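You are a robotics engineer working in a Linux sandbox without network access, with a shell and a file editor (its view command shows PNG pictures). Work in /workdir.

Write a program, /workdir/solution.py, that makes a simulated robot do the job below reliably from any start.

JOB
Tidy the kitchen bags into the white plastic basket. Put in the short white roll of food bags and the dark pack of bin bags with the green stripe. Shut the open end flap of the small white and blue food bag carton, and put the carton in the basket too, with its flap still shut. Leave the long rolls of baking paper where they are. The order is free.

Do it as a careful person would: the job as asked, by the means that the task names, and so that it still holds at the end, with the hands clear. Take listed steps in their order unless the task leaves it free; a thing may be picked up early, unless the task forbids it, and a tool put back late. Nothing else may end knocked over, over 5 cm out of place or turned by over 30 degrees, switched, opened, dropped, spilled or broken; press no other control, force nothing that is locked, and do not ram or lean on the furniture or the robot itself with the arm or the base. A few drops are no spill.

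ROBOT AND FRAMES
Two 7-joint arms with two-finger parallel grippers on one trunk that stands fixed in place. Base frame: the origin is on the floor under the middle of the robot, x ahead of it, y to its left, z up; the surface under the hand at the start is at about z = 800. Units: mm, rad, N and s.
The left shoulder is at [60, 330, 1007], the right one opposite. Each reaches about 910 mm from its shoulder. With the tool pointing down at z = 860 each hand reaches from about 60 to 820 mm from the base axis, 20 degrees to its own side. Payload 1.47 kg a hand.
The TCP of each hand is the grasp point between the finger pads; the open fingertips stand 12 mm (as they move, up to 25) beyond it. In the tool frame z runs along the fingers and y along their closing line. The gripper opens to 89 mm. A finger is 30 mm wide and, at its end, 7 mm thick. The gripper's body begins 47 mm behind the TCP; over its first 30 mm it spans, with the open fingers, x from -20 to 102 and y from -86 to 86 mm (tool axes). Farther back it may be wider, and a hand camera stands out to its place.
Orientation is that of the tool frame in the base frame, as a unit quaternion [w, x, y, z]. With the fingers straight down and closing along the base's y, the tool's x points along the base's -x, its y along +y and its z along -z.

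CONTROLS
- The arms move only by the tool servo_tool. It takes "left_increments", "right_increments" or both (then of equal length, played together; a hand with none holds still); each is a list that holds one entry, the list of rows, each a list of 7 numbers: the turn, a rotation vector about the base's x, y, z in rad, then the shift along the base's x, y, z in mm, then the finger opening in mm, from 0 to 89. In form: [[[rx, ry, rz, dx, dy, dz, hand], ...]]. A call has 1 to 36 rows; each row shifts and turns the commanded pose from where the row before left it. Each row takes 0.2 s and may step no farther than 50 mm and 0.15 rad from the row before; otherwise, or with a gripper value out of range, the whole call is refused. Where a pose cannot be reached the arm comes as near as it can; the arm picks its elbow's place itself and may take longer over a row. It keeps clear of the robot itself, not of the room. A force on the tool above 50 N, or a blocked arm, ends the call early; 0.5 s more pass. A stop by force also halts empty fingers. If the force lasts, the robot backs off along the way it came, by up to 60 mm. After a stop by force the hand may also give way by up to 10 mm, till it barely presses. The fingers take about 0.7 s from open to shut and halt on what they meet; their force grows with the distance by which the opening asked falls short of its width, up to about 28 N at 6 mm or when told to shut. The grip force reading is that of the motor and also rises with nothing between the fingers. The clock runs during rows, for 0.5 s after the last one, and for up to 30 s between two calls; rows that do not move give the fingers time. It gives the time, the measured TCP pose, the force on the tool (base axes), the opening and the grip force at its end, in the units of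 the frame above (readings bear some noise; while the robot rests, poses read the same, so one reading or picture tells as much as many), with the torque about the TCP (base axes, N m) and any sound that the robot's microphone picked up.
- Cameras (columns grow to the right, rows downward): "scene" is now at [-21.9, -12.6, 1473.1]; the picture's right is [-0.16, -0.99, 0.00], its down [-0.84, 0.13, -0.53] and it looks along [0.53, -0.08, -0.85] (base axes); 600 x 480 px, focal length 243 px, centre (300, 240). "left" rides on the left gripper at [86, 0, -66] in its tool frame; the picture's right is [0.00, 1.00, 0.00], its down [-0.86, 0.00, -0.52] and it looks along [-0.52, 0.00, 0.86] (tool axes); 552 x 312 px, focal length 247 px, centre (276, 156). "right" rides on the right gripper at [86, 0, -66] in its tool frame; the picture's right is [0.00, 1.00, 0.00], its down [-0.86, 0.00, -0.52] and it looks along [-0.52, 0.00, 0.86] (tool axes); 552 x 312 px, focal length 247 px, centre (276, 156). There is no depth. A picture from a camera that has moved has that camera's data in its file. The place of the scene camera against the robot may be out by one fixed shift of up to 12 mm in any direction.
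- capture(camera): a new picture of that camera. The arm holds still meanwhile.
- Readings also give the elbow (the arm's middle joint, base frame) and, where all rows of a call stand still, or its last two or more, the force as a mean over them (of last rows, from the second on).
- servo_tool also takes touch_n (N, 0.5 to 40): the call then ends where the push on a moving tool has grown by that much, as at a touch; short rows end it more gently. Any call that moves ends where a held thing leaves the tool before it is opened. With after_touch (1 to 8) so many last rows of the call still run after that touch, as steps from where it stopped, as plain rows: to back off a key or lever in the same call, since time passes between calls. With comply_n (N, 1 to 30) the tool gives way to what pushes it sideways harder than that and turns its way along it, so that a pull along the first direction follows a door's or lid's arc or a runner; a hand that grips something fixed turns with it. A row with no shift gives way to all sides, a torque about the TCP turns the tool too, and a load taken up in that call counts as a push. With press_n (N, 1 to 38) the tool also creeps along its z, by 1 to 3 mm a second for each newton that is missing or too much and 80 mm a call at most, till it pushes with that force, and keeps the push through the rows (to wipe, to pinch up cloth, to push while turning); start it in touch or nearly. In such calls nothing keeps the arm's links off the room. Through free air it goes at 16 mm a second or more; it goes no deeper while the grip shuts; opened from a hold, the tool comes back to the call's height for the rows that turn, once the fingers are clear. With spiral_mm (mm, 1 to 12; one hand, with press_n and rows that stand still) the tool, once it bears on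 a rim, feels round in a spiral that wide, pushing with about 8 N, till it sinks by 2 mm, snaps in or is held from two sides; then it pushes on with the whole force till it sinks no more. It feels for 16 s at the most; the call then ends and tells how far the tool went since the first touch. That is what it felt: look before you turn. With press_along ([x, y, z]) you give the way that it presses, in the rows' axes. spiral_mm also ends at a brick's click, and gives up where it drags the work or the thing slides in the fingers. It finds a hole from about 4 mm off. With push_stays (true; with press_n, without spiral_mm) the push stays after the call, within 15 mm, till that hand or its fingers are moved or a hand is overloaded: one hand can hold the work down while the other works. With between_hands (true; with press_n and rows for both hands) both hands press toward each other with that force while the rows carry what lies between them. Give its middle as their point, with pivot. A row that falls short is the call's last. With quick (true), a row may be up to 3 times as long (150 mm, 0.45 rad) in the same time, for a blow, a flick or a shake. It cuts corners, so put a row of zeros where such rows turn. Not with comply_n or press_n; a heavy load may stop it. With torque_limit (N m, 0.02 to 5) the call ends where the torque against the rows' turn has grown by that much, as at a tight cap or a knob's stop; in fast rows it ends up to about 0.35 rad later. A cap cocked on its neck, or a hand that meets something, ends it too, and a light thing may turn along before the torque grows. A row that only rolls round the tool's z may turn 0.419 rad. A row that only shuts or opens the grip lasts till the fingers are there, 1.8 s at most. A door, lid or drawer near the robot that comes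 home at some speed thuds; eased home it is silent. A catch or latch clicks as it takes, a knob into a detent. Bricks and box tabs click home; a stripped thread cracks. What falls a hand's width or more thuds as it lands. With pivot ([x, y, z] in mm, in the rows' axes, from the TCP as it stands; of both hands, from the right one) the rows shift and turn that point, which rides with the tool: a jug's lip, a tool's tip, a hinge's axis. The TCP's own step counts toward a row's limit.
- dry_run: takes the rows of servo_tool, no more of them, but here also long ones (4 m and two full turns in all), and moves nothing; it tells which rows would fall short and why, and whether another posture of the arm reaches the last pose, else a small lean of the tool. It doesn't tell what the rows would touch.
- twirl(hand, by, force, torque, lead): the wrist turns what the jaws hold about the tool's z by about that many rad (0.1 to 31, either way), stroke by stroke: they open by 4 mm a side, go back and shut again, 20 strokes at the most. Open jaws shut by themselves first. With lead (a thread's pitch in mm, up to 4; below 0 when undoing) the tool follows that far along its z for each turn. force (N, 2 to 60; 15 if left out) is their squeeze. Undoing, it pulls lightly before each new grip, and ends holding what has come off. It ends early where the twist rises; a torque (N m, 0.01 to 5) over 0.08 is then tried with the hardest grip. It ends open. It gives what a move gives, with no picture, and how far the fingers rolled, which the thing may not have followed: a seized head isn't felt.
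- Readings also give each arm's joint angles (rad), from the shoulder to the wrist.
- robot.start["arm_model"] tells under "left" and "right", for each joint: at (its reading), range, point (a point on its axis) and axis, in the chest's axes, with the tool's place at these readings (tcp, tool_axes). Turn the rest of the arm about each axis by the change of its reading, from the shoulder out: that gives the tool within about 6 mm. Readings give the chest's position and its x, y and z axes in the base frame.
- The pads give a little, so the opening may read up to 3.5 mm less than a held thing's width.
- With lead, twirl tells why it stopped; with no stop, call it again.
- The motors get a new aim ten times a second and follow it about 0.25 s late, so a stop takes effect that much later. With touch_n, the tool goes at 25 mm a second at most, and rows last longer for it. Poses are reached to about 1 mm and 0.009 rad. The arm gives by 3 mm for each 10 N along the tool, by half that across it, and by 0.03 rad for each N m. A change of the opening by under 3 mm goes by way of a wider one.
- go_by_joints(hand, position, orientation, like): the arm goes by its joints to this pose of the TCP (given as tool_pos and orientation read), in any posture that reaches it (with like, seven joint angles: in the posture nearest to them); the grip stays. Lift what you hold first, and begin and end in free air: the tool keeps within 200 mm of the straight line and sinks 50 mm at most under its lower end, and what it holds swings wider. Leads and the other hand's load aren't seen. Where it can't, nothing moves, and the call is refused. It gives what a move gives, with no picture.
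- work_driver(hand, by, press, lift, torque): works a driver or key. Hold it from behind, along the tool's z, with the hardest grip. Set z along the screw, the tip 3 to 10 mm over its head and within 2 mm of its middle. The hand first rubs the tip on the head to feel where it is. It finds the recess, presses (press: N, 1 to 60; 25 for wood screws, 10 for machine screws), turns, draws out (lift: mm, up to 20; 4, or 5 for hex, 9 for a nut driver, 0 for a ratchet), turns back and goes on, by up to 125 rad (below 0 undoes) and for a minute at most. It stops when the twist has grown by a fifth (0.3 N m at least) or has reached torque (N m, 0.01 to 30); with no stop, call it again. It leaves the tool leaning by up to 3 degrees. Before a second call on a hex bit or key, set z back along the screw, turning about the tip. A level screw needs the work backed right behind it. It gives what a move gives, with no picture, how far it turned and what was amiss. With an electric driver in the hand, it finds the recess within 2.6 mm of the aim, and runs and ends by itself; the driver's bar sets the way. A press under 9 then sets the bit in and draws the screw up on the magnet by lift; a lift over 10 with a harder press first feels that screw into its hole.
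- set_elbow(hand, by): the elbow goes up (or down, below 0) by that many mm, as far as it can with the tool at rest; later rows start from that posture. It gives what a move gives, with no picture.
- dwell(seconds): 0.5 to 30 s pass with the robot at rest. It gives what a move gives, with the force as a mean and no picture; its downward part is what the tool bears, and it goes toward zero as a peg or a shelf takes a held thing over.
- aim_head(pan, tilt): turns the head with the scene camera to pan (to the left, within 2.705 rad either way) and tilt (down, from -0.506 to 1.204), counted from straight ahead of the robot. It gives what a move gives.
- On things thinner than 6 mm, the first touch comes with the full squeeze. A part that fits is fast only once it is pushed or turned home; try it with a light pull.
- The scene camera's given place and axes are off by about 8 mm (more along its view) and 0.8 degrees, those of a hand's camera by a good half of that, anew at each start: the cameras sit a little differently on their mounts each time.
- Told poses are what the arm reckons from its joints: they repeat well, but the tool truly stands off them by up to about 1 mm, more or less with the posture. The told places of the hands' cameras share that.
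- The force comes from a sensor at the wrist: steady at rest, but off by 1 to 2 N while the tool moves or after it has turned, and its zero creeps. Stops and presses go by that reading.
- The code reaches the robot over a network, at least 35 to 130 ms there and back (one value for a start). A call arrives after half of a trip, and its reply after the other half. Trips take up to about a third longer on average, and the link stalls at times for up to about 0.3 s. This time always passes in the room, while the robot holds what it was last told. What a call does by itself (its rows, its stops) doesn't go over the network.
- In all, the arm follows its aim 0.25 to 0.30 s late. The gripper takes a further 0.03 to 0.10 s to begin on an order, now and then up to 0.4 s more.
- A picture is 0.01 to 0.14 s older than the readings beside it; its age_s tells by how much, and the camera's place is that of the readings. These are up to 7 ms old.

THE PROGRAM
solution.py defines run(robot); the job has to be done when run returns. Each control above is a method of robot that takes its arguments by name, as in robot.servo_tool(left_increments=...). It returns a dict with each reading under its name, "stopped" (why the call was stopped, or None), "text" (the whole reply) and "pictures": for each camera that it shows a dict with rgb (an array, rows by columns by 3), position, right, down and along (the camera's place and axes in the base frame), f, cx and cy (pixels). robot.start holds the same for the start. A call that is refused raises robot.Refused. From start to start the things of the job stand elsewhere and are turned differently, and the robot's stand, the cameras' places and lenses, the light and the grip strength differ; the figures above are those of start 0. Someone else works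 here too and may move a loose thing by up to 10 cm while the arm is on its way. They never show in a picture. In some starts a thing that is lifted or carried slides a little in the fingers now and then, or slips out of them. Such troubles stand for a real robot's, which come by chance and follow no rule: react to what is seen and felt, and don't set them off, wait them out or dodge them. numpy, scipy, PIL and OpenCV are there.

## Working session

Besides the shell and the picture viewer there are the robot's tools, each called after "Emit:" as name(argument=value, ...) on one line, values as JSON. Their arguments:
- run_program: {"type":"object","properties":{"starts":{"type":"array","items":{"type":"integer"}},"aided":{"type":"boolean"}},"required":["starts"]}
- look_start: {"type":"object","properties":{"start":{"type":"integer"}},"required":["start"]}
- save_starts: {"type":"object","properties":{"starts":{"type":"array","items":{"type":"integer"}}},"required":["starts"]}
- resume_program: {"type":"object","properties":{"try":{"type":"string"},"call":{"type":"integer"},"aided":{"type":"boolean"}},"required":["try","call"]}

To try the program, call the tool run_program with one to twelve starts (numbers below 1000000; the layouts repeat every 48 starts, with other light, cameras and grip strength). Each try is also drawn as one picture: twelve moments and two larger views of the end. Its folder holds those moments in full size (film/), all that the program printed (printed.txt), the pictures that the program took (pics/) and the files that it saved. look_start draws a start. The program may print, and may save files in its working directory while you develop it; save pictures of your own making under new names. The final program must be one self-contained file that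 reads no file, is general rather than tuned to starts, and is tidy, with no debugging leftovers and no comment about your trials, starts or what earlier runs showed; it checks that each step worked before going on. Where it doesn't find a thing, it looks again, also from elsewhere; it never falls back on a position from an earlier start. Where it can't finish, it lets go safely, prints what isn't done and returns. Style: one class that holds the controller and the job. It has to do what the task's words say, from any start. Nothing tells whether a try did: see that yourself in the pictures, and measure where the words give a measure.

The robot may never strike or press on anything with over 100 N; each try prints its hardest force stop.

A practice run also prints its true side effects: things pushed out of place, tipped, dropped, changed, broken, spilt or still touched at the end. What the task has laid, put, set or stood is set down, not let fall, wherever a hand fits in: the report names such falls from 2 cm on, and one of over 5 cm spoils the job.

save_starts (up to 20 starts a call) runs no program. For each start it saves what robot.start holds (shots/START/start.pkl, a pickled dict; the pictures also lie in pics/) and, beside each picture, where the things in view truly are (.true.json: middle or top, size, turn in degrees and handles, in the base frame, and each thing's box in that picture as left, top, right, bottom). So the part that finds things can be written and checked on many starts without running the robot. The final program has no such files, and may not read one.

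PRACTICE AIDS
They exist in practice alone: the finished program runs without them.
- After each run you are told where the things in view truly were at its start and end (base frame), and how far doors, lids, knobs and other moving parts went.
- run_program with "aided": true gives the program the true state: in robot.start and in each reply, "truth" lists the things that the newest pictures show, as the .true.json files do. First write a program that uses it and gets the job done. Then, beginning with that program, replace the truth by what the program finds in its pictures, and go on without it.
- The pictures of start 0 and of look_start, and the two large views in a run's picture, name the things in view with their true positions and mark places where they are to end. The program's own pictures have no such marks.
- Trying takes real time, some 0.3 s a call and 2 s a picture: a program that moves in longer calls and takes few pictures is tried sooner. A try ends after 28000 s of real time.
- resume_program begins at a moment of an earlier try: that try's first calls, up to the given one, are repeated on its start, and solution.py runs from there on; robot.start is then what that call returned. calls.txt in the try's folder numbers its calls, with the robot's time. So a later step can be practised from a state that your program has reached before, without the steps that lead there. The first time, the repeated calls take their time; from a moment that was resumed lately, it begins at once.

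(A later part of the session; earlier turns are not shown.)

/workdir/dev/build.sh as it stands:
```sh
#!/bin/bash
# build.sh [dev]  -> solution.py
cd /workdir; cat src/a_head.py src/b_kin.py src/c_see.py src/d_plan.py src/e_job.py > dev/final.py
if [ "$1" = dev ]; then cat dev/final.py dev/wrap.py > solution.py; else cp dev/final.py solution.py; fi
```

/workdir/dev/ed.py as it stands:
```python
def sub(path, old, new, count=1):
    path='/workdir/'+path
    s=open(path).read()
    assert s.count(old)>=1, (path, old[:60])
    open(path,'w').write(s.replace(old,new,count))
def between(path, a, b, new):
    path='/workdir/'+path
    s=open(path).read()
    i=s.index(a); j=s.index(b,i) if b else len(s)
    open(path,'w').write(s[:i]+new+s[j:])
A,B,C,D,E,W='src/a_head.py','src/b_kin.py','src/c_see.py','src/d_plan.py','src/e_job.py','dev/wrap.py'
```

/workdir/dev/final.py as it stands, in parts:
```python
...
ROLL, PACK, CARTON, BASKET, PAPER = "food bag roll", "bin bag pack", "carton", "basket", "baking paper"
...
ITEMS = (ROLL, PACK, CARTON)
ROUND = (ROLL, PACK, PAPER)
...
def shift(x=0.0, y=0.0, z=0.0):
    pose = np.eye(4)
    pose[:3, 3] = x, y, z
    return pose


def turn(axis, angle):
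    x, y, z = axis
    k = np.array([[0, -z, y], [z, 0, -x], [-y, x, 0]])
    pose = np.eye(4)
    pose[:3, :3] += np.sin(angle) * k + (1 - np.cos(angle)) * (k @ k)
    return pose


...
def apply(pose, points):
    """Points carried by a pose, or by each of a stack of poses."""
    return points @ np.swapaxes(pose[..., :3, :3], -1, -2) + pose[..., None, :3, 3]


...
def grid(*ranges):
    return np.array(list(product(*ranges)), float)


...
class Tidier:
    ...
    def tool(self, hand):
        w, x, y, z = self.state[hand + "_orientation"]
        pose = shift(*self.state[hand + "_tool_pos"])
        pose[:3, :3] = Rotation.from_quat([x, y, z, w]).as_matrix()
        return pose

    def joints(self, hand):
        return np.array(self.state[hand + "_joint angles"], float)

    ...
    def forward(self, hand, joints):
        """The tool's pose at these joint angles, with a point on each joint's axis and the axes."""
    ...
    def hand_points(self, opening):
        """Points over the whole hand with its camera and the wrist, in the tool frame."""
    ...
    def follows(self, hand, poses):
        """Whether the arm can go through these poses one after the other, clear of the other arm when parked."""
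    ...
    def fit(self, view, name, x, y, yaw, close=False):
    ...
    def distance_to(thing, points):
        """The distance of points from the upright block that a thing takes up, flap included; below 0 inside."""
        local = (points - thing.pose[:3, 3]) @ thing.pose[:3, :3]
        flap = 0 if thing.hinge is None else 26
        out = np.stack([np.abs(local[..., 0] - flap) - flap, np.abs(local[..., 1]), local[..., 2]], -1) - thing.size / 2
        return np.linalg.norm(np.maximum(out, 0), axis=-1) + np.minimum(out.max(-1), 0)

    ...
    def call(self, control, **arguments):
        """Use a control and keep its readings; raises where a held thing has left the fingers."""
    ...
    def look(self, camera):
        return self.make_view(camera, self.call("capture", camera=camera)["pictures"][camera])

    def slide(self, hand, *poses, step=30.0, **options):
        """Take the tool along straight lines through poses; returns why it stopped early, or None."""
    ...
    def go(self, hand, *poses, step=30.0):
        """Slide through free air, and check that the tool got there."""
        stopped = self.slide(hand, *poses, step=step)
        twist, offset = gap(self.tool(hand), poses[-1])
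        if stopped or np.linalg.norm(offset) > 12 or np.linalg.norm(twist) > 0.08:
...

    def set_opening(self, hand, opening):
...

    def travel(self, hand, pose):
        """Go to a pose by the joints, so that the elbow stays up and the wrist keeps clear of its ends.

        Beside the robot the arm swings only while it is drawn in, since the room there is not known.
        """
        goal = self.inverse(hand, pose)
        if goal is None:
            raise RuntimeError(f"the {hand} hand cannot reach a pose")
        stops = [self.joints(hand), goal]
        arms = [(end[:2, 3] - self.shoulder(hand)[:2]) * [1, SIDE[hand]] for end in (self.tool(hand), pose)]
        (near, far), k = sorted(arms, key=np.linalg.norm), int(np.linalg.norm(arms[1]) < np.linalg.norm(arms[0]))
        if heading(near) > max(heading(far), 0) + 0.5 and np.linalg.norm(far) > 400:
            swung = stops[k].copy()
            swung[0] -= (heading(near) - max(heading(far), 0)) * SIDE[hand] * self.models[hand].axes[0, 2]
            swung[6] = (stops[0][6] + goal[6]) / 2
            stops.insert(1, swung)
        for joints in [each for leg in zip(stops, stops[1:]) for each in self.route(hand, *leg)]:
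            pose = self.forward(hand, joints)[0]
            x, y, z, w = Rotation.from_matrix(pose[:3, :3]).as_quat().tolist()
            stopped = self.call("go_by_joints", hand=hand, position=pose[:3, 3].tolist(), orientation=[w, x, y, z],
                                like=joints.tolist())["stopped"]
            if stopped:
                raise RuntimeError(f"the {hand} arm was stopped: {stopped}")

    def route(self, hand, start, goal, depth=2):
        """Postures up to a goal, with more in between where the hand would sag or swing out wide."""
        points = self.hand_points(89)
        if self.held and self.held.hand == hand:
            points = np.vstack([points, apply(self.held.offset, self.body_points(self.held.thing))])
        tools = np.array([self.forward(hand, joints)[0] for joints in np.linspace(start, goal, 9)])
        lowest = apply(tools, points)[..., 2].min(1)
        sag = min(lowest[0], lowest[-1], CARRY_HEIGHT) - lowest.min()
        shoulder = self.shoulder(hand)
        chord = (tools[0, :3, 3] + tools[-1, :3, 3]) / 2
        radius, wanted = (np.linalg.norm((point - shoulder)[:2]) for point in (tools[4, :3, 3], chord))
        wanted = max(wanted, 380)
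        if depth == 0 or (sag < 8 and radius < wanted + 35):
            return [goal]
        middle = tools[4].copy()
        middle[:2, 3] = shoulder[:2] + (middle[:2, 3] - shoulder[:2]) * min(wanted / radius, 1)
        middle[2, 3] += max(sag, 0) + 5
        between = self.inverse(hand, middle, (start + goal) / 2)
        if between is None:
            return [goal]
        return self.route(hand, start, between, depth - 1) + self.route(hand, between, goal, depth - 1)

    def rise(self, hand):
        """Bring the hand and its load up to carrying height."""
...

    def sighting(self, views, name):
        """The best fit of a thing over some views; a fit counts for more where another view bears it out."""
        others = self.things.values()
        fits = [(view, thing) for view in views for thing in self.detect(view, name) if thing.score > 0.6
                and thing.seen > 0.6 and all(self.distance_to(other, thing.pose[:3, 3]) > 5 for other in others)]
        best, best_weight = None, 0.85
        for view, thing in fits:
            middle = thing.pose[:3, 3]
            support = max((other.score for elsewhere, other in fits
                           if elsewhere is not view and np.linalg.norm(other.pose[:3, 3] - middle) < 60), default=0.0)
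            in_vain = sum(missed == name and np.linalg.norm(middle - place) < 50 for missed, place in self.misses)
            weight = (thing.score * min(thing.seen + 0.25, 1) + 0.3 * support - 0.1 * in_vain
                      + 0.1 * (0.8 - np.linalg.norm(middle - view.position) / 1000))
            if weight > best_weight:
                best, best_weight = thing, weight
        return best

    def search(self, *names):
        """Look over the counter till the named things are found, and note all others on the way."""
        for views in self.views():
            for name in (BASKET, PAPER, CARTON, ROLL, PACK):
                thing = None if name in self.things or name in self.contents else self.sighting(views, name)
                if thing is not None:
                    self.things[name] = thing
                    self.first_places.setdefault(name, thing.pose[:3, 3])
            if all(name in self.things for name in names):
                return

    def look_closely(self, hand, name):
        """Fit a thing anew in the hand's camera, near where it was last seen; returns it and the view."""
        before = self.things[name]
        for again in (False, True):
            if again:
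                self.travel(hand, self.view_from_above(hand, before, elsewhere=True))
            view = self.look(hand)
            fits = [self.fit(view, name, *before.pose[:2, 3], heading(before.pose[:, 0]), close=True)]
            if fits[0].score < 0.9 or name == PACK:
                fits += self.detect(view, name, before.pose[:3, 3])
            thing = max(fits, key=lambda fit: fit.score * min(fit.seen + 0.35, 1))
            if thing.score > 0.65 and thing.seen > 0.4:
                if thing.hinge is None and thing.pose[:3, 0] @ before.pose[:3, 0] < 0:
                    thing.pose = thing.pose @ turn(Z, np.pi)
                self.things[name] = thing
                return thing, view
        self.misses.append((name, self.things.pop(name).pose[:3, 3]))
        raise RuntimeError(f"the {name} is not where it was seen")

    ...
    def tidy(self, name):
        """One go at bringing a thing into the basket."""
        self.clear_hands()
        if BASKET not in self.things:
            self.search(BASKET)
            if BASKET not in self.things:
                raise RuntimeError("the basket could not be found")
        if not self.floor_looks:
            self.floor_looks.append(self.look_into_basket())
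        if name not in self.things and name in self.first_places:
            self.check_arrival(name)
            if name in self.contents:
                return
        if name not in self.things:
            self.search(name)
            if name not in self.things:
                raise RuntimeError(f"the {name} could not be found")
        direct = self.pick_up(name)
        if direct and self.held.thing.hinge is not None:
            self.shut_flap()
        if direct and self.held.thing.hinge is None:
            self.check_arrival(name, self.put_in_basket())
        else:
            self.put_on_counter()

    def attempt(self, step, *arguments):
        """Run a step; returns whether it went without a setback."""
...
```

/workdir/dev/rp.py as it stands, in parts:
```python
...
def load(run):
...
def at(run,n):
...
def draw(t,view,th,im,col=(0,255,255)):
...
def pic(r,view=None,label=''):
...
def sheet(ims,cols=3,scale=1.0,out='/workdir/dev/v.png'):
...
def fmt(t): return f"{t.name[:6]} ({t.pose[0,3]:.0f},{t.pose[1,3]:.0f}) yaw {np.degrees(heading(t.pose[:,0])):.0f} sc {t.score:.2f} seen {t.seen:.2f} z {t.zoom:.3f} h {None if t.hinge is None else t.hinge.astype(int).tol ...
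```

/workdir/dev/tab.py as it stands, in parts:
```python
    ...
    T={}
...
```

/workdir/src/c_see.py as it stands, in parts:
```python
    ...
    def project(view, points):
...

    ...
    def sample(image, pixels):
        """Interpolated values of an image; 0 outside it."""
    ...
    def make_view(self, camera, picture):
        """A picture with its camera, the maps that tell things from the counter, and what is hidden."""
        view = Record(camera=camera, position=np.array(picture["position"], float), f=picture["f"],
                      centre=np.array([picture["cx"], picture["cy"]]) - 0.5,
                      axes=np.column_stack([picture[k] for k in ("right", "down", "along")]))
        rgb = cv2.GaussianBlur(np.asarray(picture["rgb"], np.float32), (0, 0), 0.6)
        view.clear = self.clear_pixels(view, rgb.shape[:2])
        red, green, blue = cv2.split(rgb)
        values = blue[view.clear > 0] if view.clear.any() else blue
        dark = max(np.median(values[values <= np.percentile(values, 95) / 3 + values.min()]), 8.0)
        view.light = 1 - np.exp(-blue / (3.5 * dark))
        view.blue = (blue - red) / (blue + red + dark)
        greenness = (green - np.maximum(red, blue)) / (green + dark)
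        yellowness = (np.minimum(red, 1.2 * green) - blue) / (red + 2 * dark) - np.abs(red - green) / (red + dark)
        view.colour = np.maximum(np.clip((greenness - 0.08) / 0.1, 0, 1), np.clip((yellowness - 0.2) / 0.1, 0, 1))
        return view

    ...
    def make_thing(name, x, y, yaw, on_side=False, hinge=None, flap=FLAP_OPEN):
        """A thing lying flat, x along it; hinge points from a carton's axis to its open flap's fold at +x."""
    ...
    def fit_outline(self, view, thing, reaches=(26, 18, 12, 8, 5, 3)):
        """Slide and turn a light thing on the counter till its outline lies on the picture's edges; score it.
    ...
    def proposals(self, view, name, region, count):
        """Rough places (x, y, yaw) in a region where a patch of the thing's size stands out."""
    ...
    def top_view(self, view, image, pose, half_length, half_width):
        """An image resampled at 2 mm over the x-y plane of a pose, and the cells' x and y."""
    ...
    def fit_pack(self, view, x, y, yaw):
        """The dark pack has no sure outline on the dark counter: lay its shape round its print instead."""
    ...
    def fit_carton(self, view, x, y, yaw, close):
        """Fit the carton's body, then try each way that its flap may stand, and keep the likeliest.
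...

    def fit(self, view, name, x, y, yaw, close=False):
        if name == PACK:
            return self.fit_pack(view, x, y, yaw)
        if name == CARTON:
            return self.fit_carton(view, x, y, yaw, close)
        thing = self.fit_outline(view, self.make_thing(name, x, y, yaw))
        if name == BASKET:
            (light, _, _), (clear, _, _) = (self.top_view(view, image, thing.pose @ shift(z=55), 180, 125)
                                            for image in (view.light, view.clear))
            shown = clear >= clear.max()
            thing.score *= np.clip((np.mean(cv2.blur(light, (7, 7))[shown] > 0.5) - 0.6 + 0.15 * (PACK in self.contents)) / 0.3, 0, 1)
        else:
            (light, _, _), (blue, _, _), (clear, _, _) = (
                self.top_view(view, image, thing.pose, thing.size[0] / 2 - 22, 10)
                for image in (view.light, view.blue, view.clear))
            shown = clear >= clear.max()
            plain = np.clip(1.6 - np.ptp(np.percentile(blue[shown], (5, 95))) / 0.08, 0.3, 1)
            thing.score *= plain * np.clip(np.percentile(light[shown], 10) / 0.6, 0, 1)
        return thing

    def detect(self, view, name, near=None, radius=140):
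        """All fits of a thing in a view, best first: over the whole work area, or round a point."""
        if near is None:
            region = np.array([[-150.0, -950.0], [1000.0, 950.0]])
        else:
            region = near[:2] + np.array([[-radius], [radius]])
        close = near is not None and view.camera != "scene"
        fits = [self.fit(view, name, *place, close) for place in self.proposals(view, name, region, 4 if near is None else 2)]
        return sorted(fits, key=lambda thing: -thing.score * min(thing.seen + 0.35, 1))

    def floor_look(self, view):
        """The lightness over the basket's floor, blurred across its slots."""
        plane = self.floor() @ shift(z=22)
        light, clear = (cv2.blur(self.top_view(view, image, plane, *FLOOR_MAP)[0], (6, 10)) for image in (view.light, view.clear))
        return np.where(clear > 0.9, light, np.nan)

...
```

```bash
cd /workdir/dev; grep -E 'found' ../runs/018_start33/log.txt | cut -c1-90 | head; python3 - <<'E'
from rp import *
t,v,r=at('018_start33',107)
calls=[]
for q in ([0.42,0.3,-0.01,1.53,0.03,1.01,-0.11],[0.6,0.03,0.,2.04,-0.27,0.8,-2.38]):
    q=np.array(q); p=t.forward('left',q)[0]; x,y,z,w=Rotation.from_matrix(p[:3,:3]).as_quat().tolist()
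    calls.append(dict(hand='left',position=p[:3,3].tolist(),orientation=[w,x,y,z],like=q.tolist()))
open('/workdir/solution.py','w').write(f'''
def run(robot):
    for c in {calls!r}:
        for like in (True,False):
            try:
                r=robot.go_by_joints(**{{k:v for k,v in c.items() if like or k!='like'}}); print('ok',like,r['left_joint angles'],r['left_tool_pos']); break
            except robot.Refused as e: print('refused',like,e)
''')
E
```

```text
[  5   10]     found basket (775,-305) y98 sc 1.00 seen 1.00 z0.99  | err [-11.0, 24.0] dy
[  5   10]     found paper (698,303) y0 sc 0.94 seen 1.00 z1.00  | err [33.0, 15.0] dyaw 0
[  5   10]     found carton (761,120) y-64 sc 1.00 seen 1.00 z1.00 h[0, 0, 1]99  | err [1.
[  5   10]     found roll (376,60) y2 sc 1.00 seen 1.00 z1.01  | err [4.0, 14.0] dyaw 0.2
[  5   10]     found pack (311,296) y102 sc 1.00 seen 1.00 z1.00  | err [-9.0, 0.0] dyaw 0
[ 46   90]     found pack (313,288) y106 sc 1.00 seen 1.00 z1.00  | err [-8.0, -1.0] dyaw 
[ 81  155]     found pack (525,76) y60 sc 1.00 seen 1.00 z1.00  | err [0.0, 15.0] dyaw 1.0
[111  212]    REFUSED go_by_joints it found no way there; nothing moved
[111  212]  SETBACK it found no way there; nothing moved
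[112  212]    REFUSED go_by_joints it found no way there; nothing moved
```

Emit:
resume_program(try="runs/018_start33", call=110)

```text
start 33: the program ran to its end; ended at 219 s after 3 calls; force stops 0; side effects: carton is still touched; picture: runs/020_start33/film.png
truly, at the start (base frame, mm): food bag roll middle [372.0, 46.0, 820.0], turned 2.0 degrees; white basket top [786.0, -329.0, 804.0], turned -81.0 degrees; carton flap middle [816.0, -1.0, 857.0], turned to 99.2 degrees (shut 0.0, open 170.0); food bag carton middle [760.0, 106.0, 826.0], turned -62.0 degrees; roll of bin bags middle [320.0, 296.0, 826.0], turned 102.0 degrees; unwrapped baking paper roll middle [665.0, 288.0, 825.0], turned 0.0 degrees
truly, at the end (base frame, mm): food bag roll middle [771.0, -253.0, 824.0], turned -171.0 degrees; food bag carton middle [527.0, 52.0, 977.0], turned 0.0 degrees; roll of bin bags middle [782.0, -318.0, 830.0], turned 9.0 degrees; unwrapped baking paper roll middle [665.0, 288.0, 825.0], turned 0.0 degrees; top drawer middle [512.0, 195.0, 675.0], slid to 0.0 (shut 0.0, open 595.0)
truly, parts that move: carton flap turns from 0 (shut) to 170 (open) degrees: 99.2 at the start, 98.4 to 99.2 on the way, 98.4 at the end; top drawer slides from 0 (shut) to 595 (open) mm: 0 at the start, 0 to 0 on the way, 0 at the end
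refused True it found no way there; nothing moved
ok False [-0.414, 0.513, 1.086, 1.51, -0.527, 1.098, 0.215] [638.9, 72.6, 1045.2]
ok True [0.494, 0.03, 0.108, 2.04, -0.276, 0.801, -2.375] [524.9, 52.0, 989.4]
```

```bash
cd /workdir/dev; ./build.sh dev; cat >> ../solution.py <<'E'


class Exp(Dev):
    def take(self, thing, grip):
        hand = grip.hand
        shut = 60.5 if thing.name == CARTON else 0.0
        for k, (a, dx, dz) in enumerate([(0,0,0),(0,0,8),(12,4,4),(-15,-3,8),(28,0,10),(-35,0,14),(-50,0,22)]):
            pose = shift(z=dz) @ grip.pose @ shift(dx) @ turn(Y, np.radians(a))
            if not self.follows(hand, [pose]) or self.distance_to(thing, apply(pose, self.hand_points(89))[self.hand_points(89)[:,2]<-45]).min() < 3:
                print('skip', thing.name, a); continue
            if self.slide(hand, pose @ shift(z=-20), pose, step=10, touch_n=6):
                print('touch', thing.name, a); self.slide(hand, shift(z=40) @ grip.pose); continue
            self.set_opening(hand, shut)
            if k == 0:
                self.look(hand); self.saved[-1].update(tag='ref', thing=copy.deepcopy(thing), offset=grip.offset)
            self.slide(hand, shift(z=110) @ pose)
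            self.look(hand); self.saved[-1].update(tag='air', thing=copy.deepcopy(thing), offset=np.linalg.inv(pose) @ grip.pose @ grip.offset, a=(a,dx,dz))
            self.slide(hand, shift(z=20) @ pose); self.slide(hand, pose, step=5)
            self.set_opening(hand, grip.opening)
            self.slide(hand, pose @ shift(z=-30))
        self.rise(hand); self.set_opening(hand, 89.0)

def run(robot):
    job = Exp(robot)
    try:
        job.search(BASKET, *ITEMS)
        for name in ITEMS:
            job.attempt(job.pick_up, name)
    except BaseException:
        print(traceback.format_exc())
    pickle.dump(dict(start=dict(robot.start), views=job.saved), open('views.pkl', 'wb'))
E
```

```text
(no output)
```

Emit:
run_program(starts=[2], aided=true)

```text
start 2: the program ran to its end; ended at 68 s after 30 calls; force stops 0; side effects: none; picture: runs/021_start2/film.png
truly, at the start (base frame, mm): food bag roll middle [423.0, -22.0, 820.0], turned 58.0 degrees; white basket top [522.0, -380.0, 804.0], turned -178.0 degrees; carton flap middle [574.0, -99.0, 857.0], turned to 99.2 degrees (shut 0.0, open 170.0); food bag carton middle [569.0, 22.0, 826.0], turned -88.0 degrees; roll of bin bags middle [312.0, 202.0, 826.0], turned 33.0 degrees; white basket middle [522.0, -380.0, 857.0], turned -178.0 degrees; front dust tab middle [552.0, -70.0, 827.0], turned to 0.0 degrees (shut 0.0, open 150.0)
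truly, at the end (base frame, mm): food bag roll middle [423.0, -22.0, 820.0], turned 58.0 degrees; white basket top [522.0, -380.0, 804.0], turned -178.0 degrees; carton flap middle [574.0, -99.0, 857.0], turned to 99.2 degrees (shut 0.0, open 170.0); food bag carton middle [569.0, 22.0, 826.0], turned -88.0 degrees; roll of bin bags middle [312.0, 202.0, 826.0], turned 33.0 degrees
truly, parts that move: carton flap turns from 0 (shut) to 170 (open) degrees: 99.2 at the start, 99.2 to 99.2 on the way, 99.2 at the end; front dust tab turns from 0 (shut) to 150 (open) degrees: 0 at the start, 0 to 0 on the way, 0 at the end
Traceback (most recent call last):
  File "solution.py", line 1519, in run
    job.attempt(job.pick_up, name)
    ~~~~~~~~~~~^^^^^^^^^^^^^^^^^^^
  File "solution.py", line 1386, in attempt
    step(*a)
    ~~~~^^^^
  File "solution.py", line 1470, in method
    return getattr(Tidier, name)(self, *a, **k)
           ~~~~~~~~~~~~~~~~~~~~~^^^^^^^^^^^^^^^
  File "solution.py", line 1146, in pick_up
    grip, doubted = self.choose_grip(thing), False
                    ~~~~~~~~~~~~~~~~^^^^^^^
  File "solution.py", line 1460, in choose_grip
    g = super().choose_grip(thing)
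  File "solution.py", line 781, in choose_grip
    if hand != self.basket_hand():
               ~~~~~~~~~~~~~~~~^^
  File "solution.py", line 801, in basket_hand
    basket = self.things[BASKET].pose[:3, 3]
             ~~~~~~~~~~~^^^^^^^^
KeyError: 'basket'
```

```bash
cd /workdir/dev; sed -n '/^class Exp/,$p' ../solution.py > exp1.py; python3 - <<'E'
from rp import *
for run in ('021_start2','015_start2'):
  d=load(run)
  for v in d['views'][:11 if run[2]=='1' else 4]:
    t,view,r=at(run,v['n'])
    for th in t.detect(view,BASKET)[:2]:
        if th.score>.5: print(run,v['n'],v['camera'],fmt(th))
E
head -5 ../runs/015_start2/log.txt
```

```text
021_start2 4 scene basket (558,-384) yaw -178 sc 0.54 seen 1.00 z 1.012 h None 
021_start2 6 right basket (606,-374) yaw 3 sc 0.52 seen 0.69 z 1.035 h None 
021_start2 8 left basket (32,809) yaw 88 sc 0.57 seen 0.34 z 1.001 h None 
021_start2 17 right basket (582,-378) yaw 2 sc 0.64 seen 0.85 z 1.023 h None 
015_start2 4 scene basket (557,-384) yaw 2 sc 0.54 seen 1.00 z 1.013 h None 
015_start2 6 right basket (618,-374) yaw 3 sc 0.50 seen 0.70 z 1.036 h None 
015_start2 8 left basket (32,809) yaw 88 sc 0.57 seen 0.34 z 1.001 h None 
[  0    0]  tidy food bag roll
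[ 18   38]     found carton (548,12) y-88 sc 1.00 seen 1.00 z1.01 h[0, 0, 1]  | err [-21.0, -10.0] dyaw 0.3
[ 18   38]     found roll (405,-31) y59 sc 1.00 seen 1.00 z1.01  | err [-18.0, -9.0] dyaw 0.7
[ 18   38]     found pack (304,214) y33 sc 1.00 seen 1.00 z1.00  | err [-8.0, 12.0] dyaw 0.0
[ 18   38]     found paper (701,264) y-0 sc 0.89 seen 0.81 z1.02 
```

```bash
cd /workdir/dev; sed -n 6,12p ../runs/015_start2/log.txt | cut -c1-140; python3 - <<'E'
from rp import *
ims=[]
for n in (4,6,11,17,23,29):
    t,view,r=at('021_start2',n); im=pic(r,view)
    P=t.proposals(view,BASKET,np.array([[-150.0, -950.0], [1000.0, 950.0]]),4); print(n,[np.round(p,1).tolist() for p in P])
    for th in t.detect(view,BASKET)[:1]: draw(t,view,th,im)
    th=t.fit(view,BASKET,522,-380,0.03); draw(t,view,th,im,(0,0,255)); print('  truth-start',fmt(th))
    ims.append(im[:380])
sheet(ims,3,.8)
E
```

```text
[ 18   38]     found basket (528,-380) y2 sc 1.00 seen 0.88 z1.02  | err [6.0, 0.0] dyaw -0.1
[ 20   41]     close right basket (523,-378) y2 sc 0.92 seen 0.87 z1.01  | err [1.0, 2.0] dyaw -0.1
[ 20   41]   pick_up food bag roll
[ 20   41]      grip right cost 0.1 kind (10, 0) roll 0 open 76.0 direct True cpu 0.9
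[ 22   45]      close right roll (429,-20) y58 sc 1.00 seen 1.00 z1.04  | err [6.0, 2.0] dyaw 0.2
[ 24   46]    take  
[ 27   53]   put_in_basket
4 [[557.0, -399.0, 3.1], [557.0, 417.0, 1.7], [617.0, 237.0, 1.6], [353.0, 597.0, 1.7]]
  truth-start basket (503,-386) yaw 2 sc 1.00 seen 1.00 z 1.003 h None 
6 [[605.0, -363.0, 0.1], [533.0, -423.0, 1.5], [521.0, -255.0, 1.4], [617.0, -255.0, 0.1]]
  truth-start basket (532,-377) yaw 2 sc 0.98 seen 0.76 z 1.036 h None 
11 [[617.0, -375.0, 0.0], [485.0, -387.0, 0.1], [557.0, -423.0, 1.6], [377.0, -387.0, 0.0]]
  truth-start basket (530,-380) yaw 2 sc 0.95 seen 0.81 z 1.027 h None 
17 [[581.0, -375.0, 0.0], [437.0, -375.0, 0.0], [509.0, -423.0, 1.6], [497.0, -327.0, 1.5]]
  truth-start basket (528,-380) yaw 2 sc 1.00 seen 0.88 z 1.022 h None 
23 [[305.0, -831.0, 3.1], [245.0, -879.0, 1.4], [-19.0, -507.0, 1.6], [317.0, -759.0, 3.0]]
  truth-start basket (522,-380) yaw 2 sc 0.00 seen 0.00 z 1.000 h None 
29 [[641.0, 345.0, 1.7], [713.0, 321.0, 0.2], [89.0, 165.0, 0.8], [437.0, 393.0, 0.1]]
  truth-start basket (526,-378) yaw 2 sc 1.00 seen 0.22 z 1.013 h None 
```

View /workdir/dev/v.png

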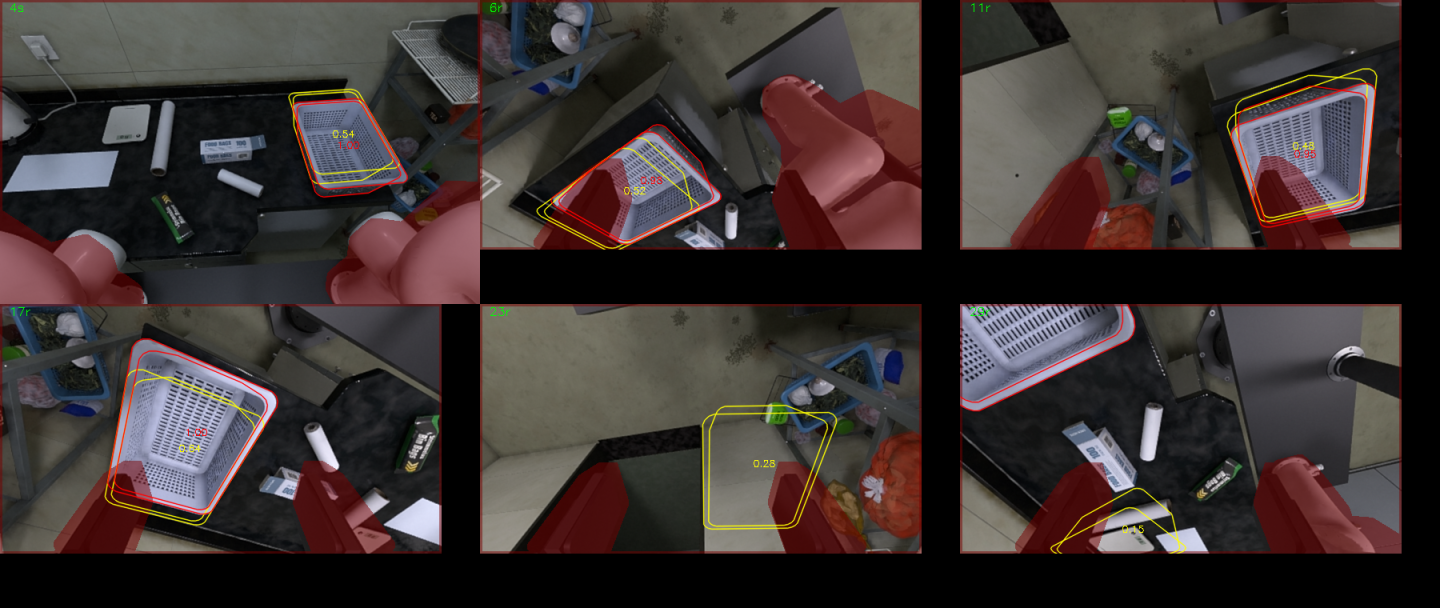

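```bash
cd /workdir/dev; python3 - <<'E'
from ed import *
between(C,'    def fit(self, view','    def detect(self','''    def fit_roll(self, view, name, x, y, yaw):
        roll = self.fit_outline(view, self.make_thing(name, x, y, yaw))
        (light, _, _), (blue, _, _), (clear, _, _) = (
            self.top_view(view, image, roll.pose, roll.size[0] / 2 - 22, 10) for image in (view.light, view.blue, view.clear))
        shown = clear >= clear.max()
        plain = np.clip(1.6 - np.ptp(np.percentile(blue[shown], (5, 95))) / 0.08, 0.3, 1)
        roll.score *= plain * np.clip(np.percentile(light[shown], 10) / 0.6, 0, 1)
        return roll

    def fit_basket(self, view, x, y, yaw):
        """The basket's slots and inner edges may catch a fit, so a poor one is begun again from places nearby."""
        fits = []
        for step in ((0, 0), (50, 0), (-50, 0), (95, 0), (-95, 0), (0, 45), (0, -45)):
            basket = self.make_thing(BASKET, x, y, yaw)
            basket.pose = basket.pose @ shift(*step)
            self.fit_outline(view, basket)
            (light, _, _), (clear, _, _) = (
                self.top_view(view, image, basket.pose @ shift(z=55), 180, 125) for image in (view.light, view.clear))
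            white = np.mean(cv2.blur(light, (7, 7))[clear >= clear.max()] > 0.5) + 0.15 * (PACK in self.contents)
            basket.score *= np.clip((white - 0.6) / 0.3, 0, 1)
            fits.append(basket)
            if self.merit(basket) > 0.88 or fits[0].score < 0.1:
                break
        return max(fits, key=self.merit)

    def fit(self, view, name, x, y, yaw, close=False):
        if name == BASKET:
            return self.fit_basket(view, x, y, yaw)
        if name == PACK:
            return self.fit_pack(view, x, y, yaw)
        if name == CARTON:
            return self.fit_carton(view, x, y, yaw, close)
        return self.fit_roll(view, name, x, y, yaw)

    @staticmethod
    def merit(thing):
        """A fit's score, lessened where much of the thing is out of sight."""
        return thing.score * min(thing.seen + 0.35, 1)

''')
sub(C,'return sorted(fits, key=lambda thing: -thing.score * min(thing.seen + 0.35, 1))','return sorted(fits, key=self.merit, reverse=True)')
sub(E,'max(fits, key=lambda fit: fit.score * min(fit.seen + 0.35, 1))','max(fits, key=self.merit)')
between(E,'    def sighting(','    def look_closely(','''    def sighting(self, fits, least):
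        """The best of some (view, fit) pairs; a fit counts for more where another view bears it out."""
        fits = [(view, thing) for view, thing in fits if thing.score > 0.6 and thing.seen > 0.4
                and all(self.distance_to(other, thing.pose[:3, 3]) > 5 for other in self.things.values())]
        best = None
        for view, thing in fits:
            middle = thing.pose[:3, 3]
            support = max((self.merit(other) for elsewhere, other in fits
                           if elsewhere is not view and np.linalg.norm(other.pose[:3, 3] - middle) < 60), default=0.0)
            in_vain = sum(name == thing.name and np.linalg.norm(middle - place) < 50 for name, place in self.misses)
            weight = (thing.score * min(thing.seen + 0.25, 1) + 0.3 * support - 0.1 * in_vain
                      + 0.1 * (0.8 - np.linalg.norm(middle - view.position) / 1000))
            if weight > least:
                best, least = thing, weight
        return best

    def search(self, wanted):
        """Look over the counter till a thing is found, and note all others on the way."""
        fits = {name: [] for name in (BASKET, PAPER, CARTON, ROLL, PACK) if name not in self.contents}
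        for views in self.views():
            for name in [name for name in fits if name not in self.things]:
                fits[name] += [(view, thing) for view in views for thing in self.detect(view, name)]
                self.note(self.sighting(fits[name], 0.85))
            if wanted in self.things:
                return
        self.note(self.sighting(fits[wanted], 0.6))
        if wanted not in self.things:
            raise RuntimeError(f"the {wanted} could not be found")

    def note(self, thing):
        if thing is not None:
            self.things[thing.name] = thing
            self.first_places.setdefault(thing.name, thing.pose[:3, 3])

''')
sub(E,'''            self.search(BASKET)
            if BASKET not in self.things:
                raise RuntimeError("the basket could not be found")
''','''            self.search(BASKET)
''')
sub(E,'''            self.search(name)
            if name not in self.things:
                raise RuntimeError(f"the {name} could not be found")
''','''            self.search(name)
''')
between(E,'        for joints in [each for leg in zip(stops','    def route(','''        for joints in [each for leg in zip(stops, stops[1:]) for each in self.route(hand, *leg)]:
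            self.swing(hand, joints)

    def swing(self, hand, joints):
        """Go to a posture by the joints; where the robot refuses that, servo the tool along the same way."""
        pose = self.forward(hand, joints)[0]
        x, y, z, w = Rotation.from_matrix(pose[:3, :3]).as_quat().tolist()
        try:
            stopped = self.call("go_by_joints", hand=hand, position=pose[:3, 3].tolist(), orientation=[w, x, y, z],
                                like=joints.tolist())["stopped"]
        except self.robot.Refused:
            self.go(hand, *(self.forward(hand, each)[0] for each in np.linspace(self.joints(hand), joints, 9)[1:]))
            return
        if stopped:
            raise RuntimeError(f"the {hand} arm was stopped: {stopped}")

''')
sub(W,'''    def search(self, *names):
        old = set(self.things)
        super().search(*names)''','''    def search(self, name):
        old = set(self.things)
        super().search(name)''')
E
sed -i 's/job.search(BASKET, \*ITEMS)/job.search(BASKET)/; s/            job.attempt(job.pick_up, name)/            name in job.things or job.search(name); job.attempt(job.pick_up, name)/' exp1.py
./build.sh dev; (SRC=src_bak1 python3 t1.py bas 'range(48)' | cut -c1-330 > a.txt &  python3 t1.py bas 'range(48)' | cut -c1-330 > b.txt; wait); cat a.txt b.txt; printf '\n\n' >> ../solution.py; cat exp1.py >> ../solution.py
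```

```text
basket time/pic 0.39
 top bad 14s:0.85/0.49/72/-90 24s:0.71/0.64/67/89 30s:0.69/0.70/75/90 42s:0.68/0.77/47/0 23s:0.66/0.72/53/0 25s:0.73/0.54/83/-90 46s:0.69/0.59/83/-90 44s:0.72/0.55/105/90 12r:0.64/0.70/95/1 45s:0.83/0.42/98/88 16r:0.66/0.60/52/-1 39s:0.61/0.79/53/-90
 low good 22r:0.42/0.87/10/-1 5r:0.48/0.87/35/0 21r:0.50/0.89/1/-2 42r:0.52/0.86/34/0 38r:0.55/0.87/32/0 9s:0.67/0.82/16/7 9s:0.93/0.81/30/0 15s:0.94/0.82/5/-1 35s:0.94/0.82/5/0 6r:0.95/0.88/1/0 13r:0.96/0.92/5/0 39r:0.96/0.88/11/0
  sl 25 score med 0.98 err med 13 max 44 yaw p90 1 max 7
  lr 17 score med 0.99 err med 6 max 21 yaw p90 1 max 5
 weak/miss [(11, np.True_, '11s:0.64/0.75/44/-1'), (16, np.False_, '16r:0.66/0.60/52/-1'), (19, np.False_, '19s:0.59/0.90/48/1'), (20, np.False_, '20s:0.42/0.66/70/90'), (26, np.False_, '26s:0.43/0.77/50/0'), (41, np.False_, '41l:0.51/0.68/1100/0')]
basket time/pic 0.47
 top bad 7r:0.84/0.58/82/-88 33r:0.76/0.64/78/90 44r:0.80/0.58/85/89 44r:0.80/0.58/85/89 46r:0.74/0.66/81/-90 14s:0.85/0.49/72/-90 24s:0.71/0.64/66/88 5s:0.69/0.77/74/89 30s:0.69/0.70/75/90 10r:0.65/0.84/81/89 25s:0.73/0.54/83/-90 46s:0.69/0.59/83/-90
 low good 19s:0.86/0.93/12/0 7r:0.93/0.81/2/0 9s:0.93/0.81/30/0 9s:0.93/0.81/30/0 15s:0.94/0.82/5/-1 35s:0.94/0.82/5/0 6r:0.95/0.88/1/0 6r:0.95/0.88/0/0 15s:0.95/0.82/5/-1 39r:0.95/0.88/11/0 0r:0.96/0.83/6/0 13r:0.96/0.92/5/0
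  sl 40 score med 0.98 err med 14 max 30 yaw p90 1 max 1
  lr 54 score med 0.99 err med 6 max 21 yaw p90 1 max 5
 weak/miss [(20, np.False_, '20l:0.74/0.31/42/-86'), (41, np.False_, '41l:0.51/0.68/1100/0')]
```

Emit:
run_program(starts=[2], aided=true)

```text
start 2: the program ran to its end; ended at 228 s after 167 calls; force stops 0; side effects: none; picture: runs/022_start2/film.png
truly, at the start (base frame, mm): food bag roll middle [423.0, -22.0, 820.0], turned 58.0 degrees; white basket top [522.0, -380.0, 804.0], turned -178.0 degrees; carton flap middle [574.0, -99.0, 857.0], turned to 99.2 degrees (shut 0.0, open 170.0); food bag carton middle [569.0, 22.0, 826.0], turned -88.0 degrees; roll of bin bags middle [312.0, 202.0, 826.0], turned 33.0 degrees; white basket middle [522.0, -380.0, 857.0], turned -178.0 degrees; front dust tab middle [552.0, -70.0, 827.0], turned to 0.0 degrees (shut 0.0, open 150.0)
truly, at the end (base frame, mm): food bag roll middle [428.0, -22.0, 820.0], turned 59.0 degrees; carton flap middle [574.0, -99.0, 855.0], turned to 95.3 degrees (shut 0.0, open 170.0); food bag carton middle [567.0, 22.0, 826.0], turned -86.0 degrees; roll of bin bags middle [309.0, 203.0, 826.0], turned 33.0 degrees; unwrapped baking paper roll middle [665.0, 265.0, 825.0], turned 0.0 degrees; white basket middle [522.0, -380.0, 857.0], turned -178.0 degrees; second drawer middle [512.0, 195.0, 539.0], slid to 0.0 (shut 0.0, open 595.0)
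truly, parts that move: carton flap turns from 0 (shut) to 170 (open) degrees: 99.2 at the start, 95.3 to 99.2 on the way, 95.3 at the end; front dust tab turns from 0 (shut) to 150 (open) degrees: 0 at the start, 0 to 0 on the way, 0 at the end; top drawer slides from 0 (shut) to 595 (open) mm: 0 at the start, 0 to 0 on the way, 0 at the end; second drawer slides from 0 (shut) to 595 (open) mm: 0 at the start, 0 to 0 on the way, 0 at the end; rear dust tab turns from 0 (shut) to 150 (open) degrees: 0 at the start, 0 to 0 on the way, 0 at the end
skip food bag roll 28
skip bin bag pack -35
skip bin bag pack -50
skip carton -50
```

```bash
cd /workdir/dev; ls ../runs | tail -4; grep -c 'def fit_basket' ../src/c_see.py; grep -c 'def swing' ../src/e_job.py; python3 - <<'E'
from rp import *
d=load('022_start2'); ims=[]
for v in d['views']:
    if 'tag' in v:
        ims.append(pic(v,None,str(v.get('a','ref'))))
print(len(ims))
sheet(ims,5,.55)
E
```

```text
019_start33
020_start33
021_start2
022_start2
1
1
20
```

View /workdir/dev/v.png

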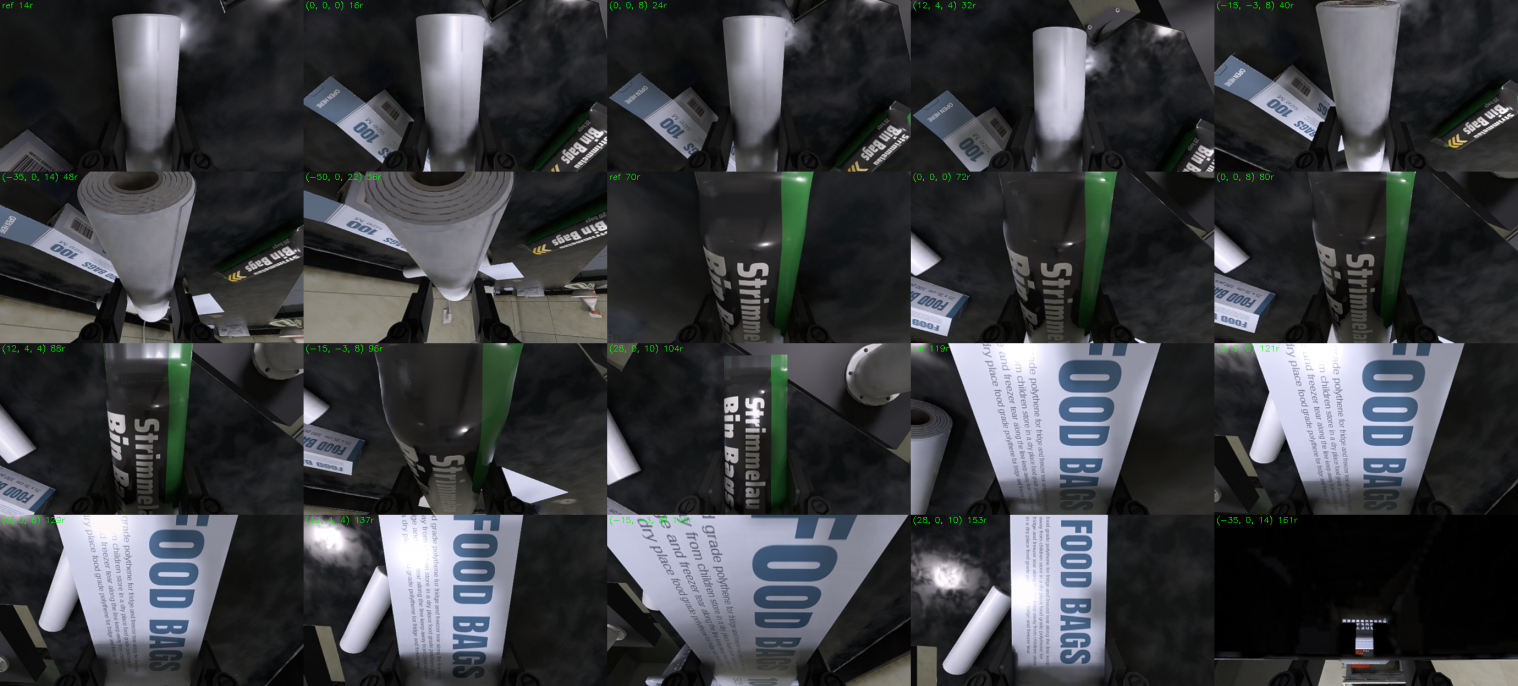

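```bash
cd /workdir/dev; python3 - <<'E'
from ed import *
sub(C,'''        view.light = 1 -''','''        view.shade = cv2.GaussianBlur(np.sqrt(green), (0, 0), 3.0)
        view.light = 1 -''')
sub(C,'''    def floor_look(self, view):''','''    def slippage(self, hold, view):
        """How a held thing has moved since the picture of its grip: swing, its new pose in the tool frame, likeness.

        Its upper side is moved about till it looks in the new picture as it did in the first.
        """
        half = hold.thing.size / 2
        points = grid(np.arange(-half[0], half[0] + 9, 4), np.linspace(-1, 1, 25) * (half[1] + 8), half[2:])
        if hold.thing.name in ROUND:
            points[:, 2] = np.sqrt(np.maximum(half[1] ** 2 - points[:, 1] ** 2, (0.4 * half[1]) ** 2))
        pixels = self.project(hold.view, apply(hold.tool @ hold.gripped, points))
        shown = self.sample(hold.view.clear, pixels) > 0.9
        points, before = points[shown], self.sample(hold.view.shade, pixels[shown])
        best = np.zeros(3)
        for steps in (grid(np.arange(-35, 71, 5), np.arange(-12, 13, 4), np.arange(0, 31, 5)),
                      grid(*[np.arange(-3, 3.1, 1)] * 3)):
            tries = best + steps
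            offsets = np.array([shift(x, 0, z) @ turn(Y, np.radians(swing)) @ hold.gripped for swing, x, z in tries])
            pixels = self.project(hold.view, apply(hold.tool @ offsets, points))
            shown = self.sample(hold.view.clear, pixels) > 0.9
            a, b = (shown * (values - np.sum(values * shown, 1, keepdims=True) / (shown.sum(1, keepdims=True) + 1e-6))
                    for values in (before, self.sample(view.shade, pixels)))
            likeness = np.sum(a * b, 1) / (np.linalg.norm(a, axis=1) * np.linalg.norm(b, axis=1) + 1e-6)
            likeness *= np.minimum(shown.mean(1) / 0.6, 1)
            k = np.argmax(likeness - np.abs(tries) @ [0.0005, 0.001, 0.0005])
            best = tries[k]
        return np.radians(best[0]), offsets[k], likeness[k]

    def floor_look(self, view):''')
E
./build.sh dev; cat > t5.py <<'E'
from rp import *
d=load('022_start2')
for v in d['views']:
    if 'tag' not in v: continue
    t,view,r=at('022_start2',v['n']); h=v['camera']
    if v['tag']=='ref': hold=Record(thing=v['thing'],view=view,tool=t.tool(h),gripped=v['offset']); print(v['thing'].name); continue
    t0=time.process_time(); s,o,l=t.slippage(hold,view)
    M=v['offset']@np.linalg.inv(hold.gripped); N=o@np.linalg.inv(hold.gripped)
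    print('  true %.0f %.0f %.0f'%(np.degrees(np.arctan2(M[0,2],M[0,0])),M[0,3],M[2,3]),' est %.0f %.0f %.0f'%(np.degrees(s),N[0,3],N[2,3]),'like %.2f'%l,'%.1fs'%(time.process_time()-t0))
E
python3 t5.py
```

```text
food bag roll
  true -0 0 -0  est 0 0 0 like 0.98 0.2s
  true -0 -1 8  est -1 0 6 like 0.98 0.2s
  true -12 -5 3  est -12 -15 2 like 0.92 0.2s
  true 15 4 7  est 10 13 3 like 0.89 0.2s
  true 35 6 13  est 54 -15 28 like 0.76 0.2s
  true 50 14 17  est 51 -6 19 like 0.49 0.2s
bin bag pack
  true 0 -0 0  est 2 1 1 like 0.89 0.2s
  true 0 0 8  est 0 1 6 like 0.89 0.1s
  true -12 -5 3  est -16 -5 0 like 0.71 0.1s
  true 15 5 7  est 11 15 2 like 0.54 0.1s
  true -28 -5 9  est -38 -1 4 like 0.72 0.1s
carton
  true 0 0 0  est 0 0 0 like 0.91 0.1s
  true 0 0 8  est 0 0 8 like 0.90 0.1s
  true -12 -5 3  est -15 -5 2 like 0.88 0.1s
  true 15 5 7  est 16 7 5 like 0.90 0.1s
  true -28 -5 9  est -34 -14 0 like 0.87 0.1s
  true 35 8 11  est 44 -15 31 like 0.76 0.2s
```

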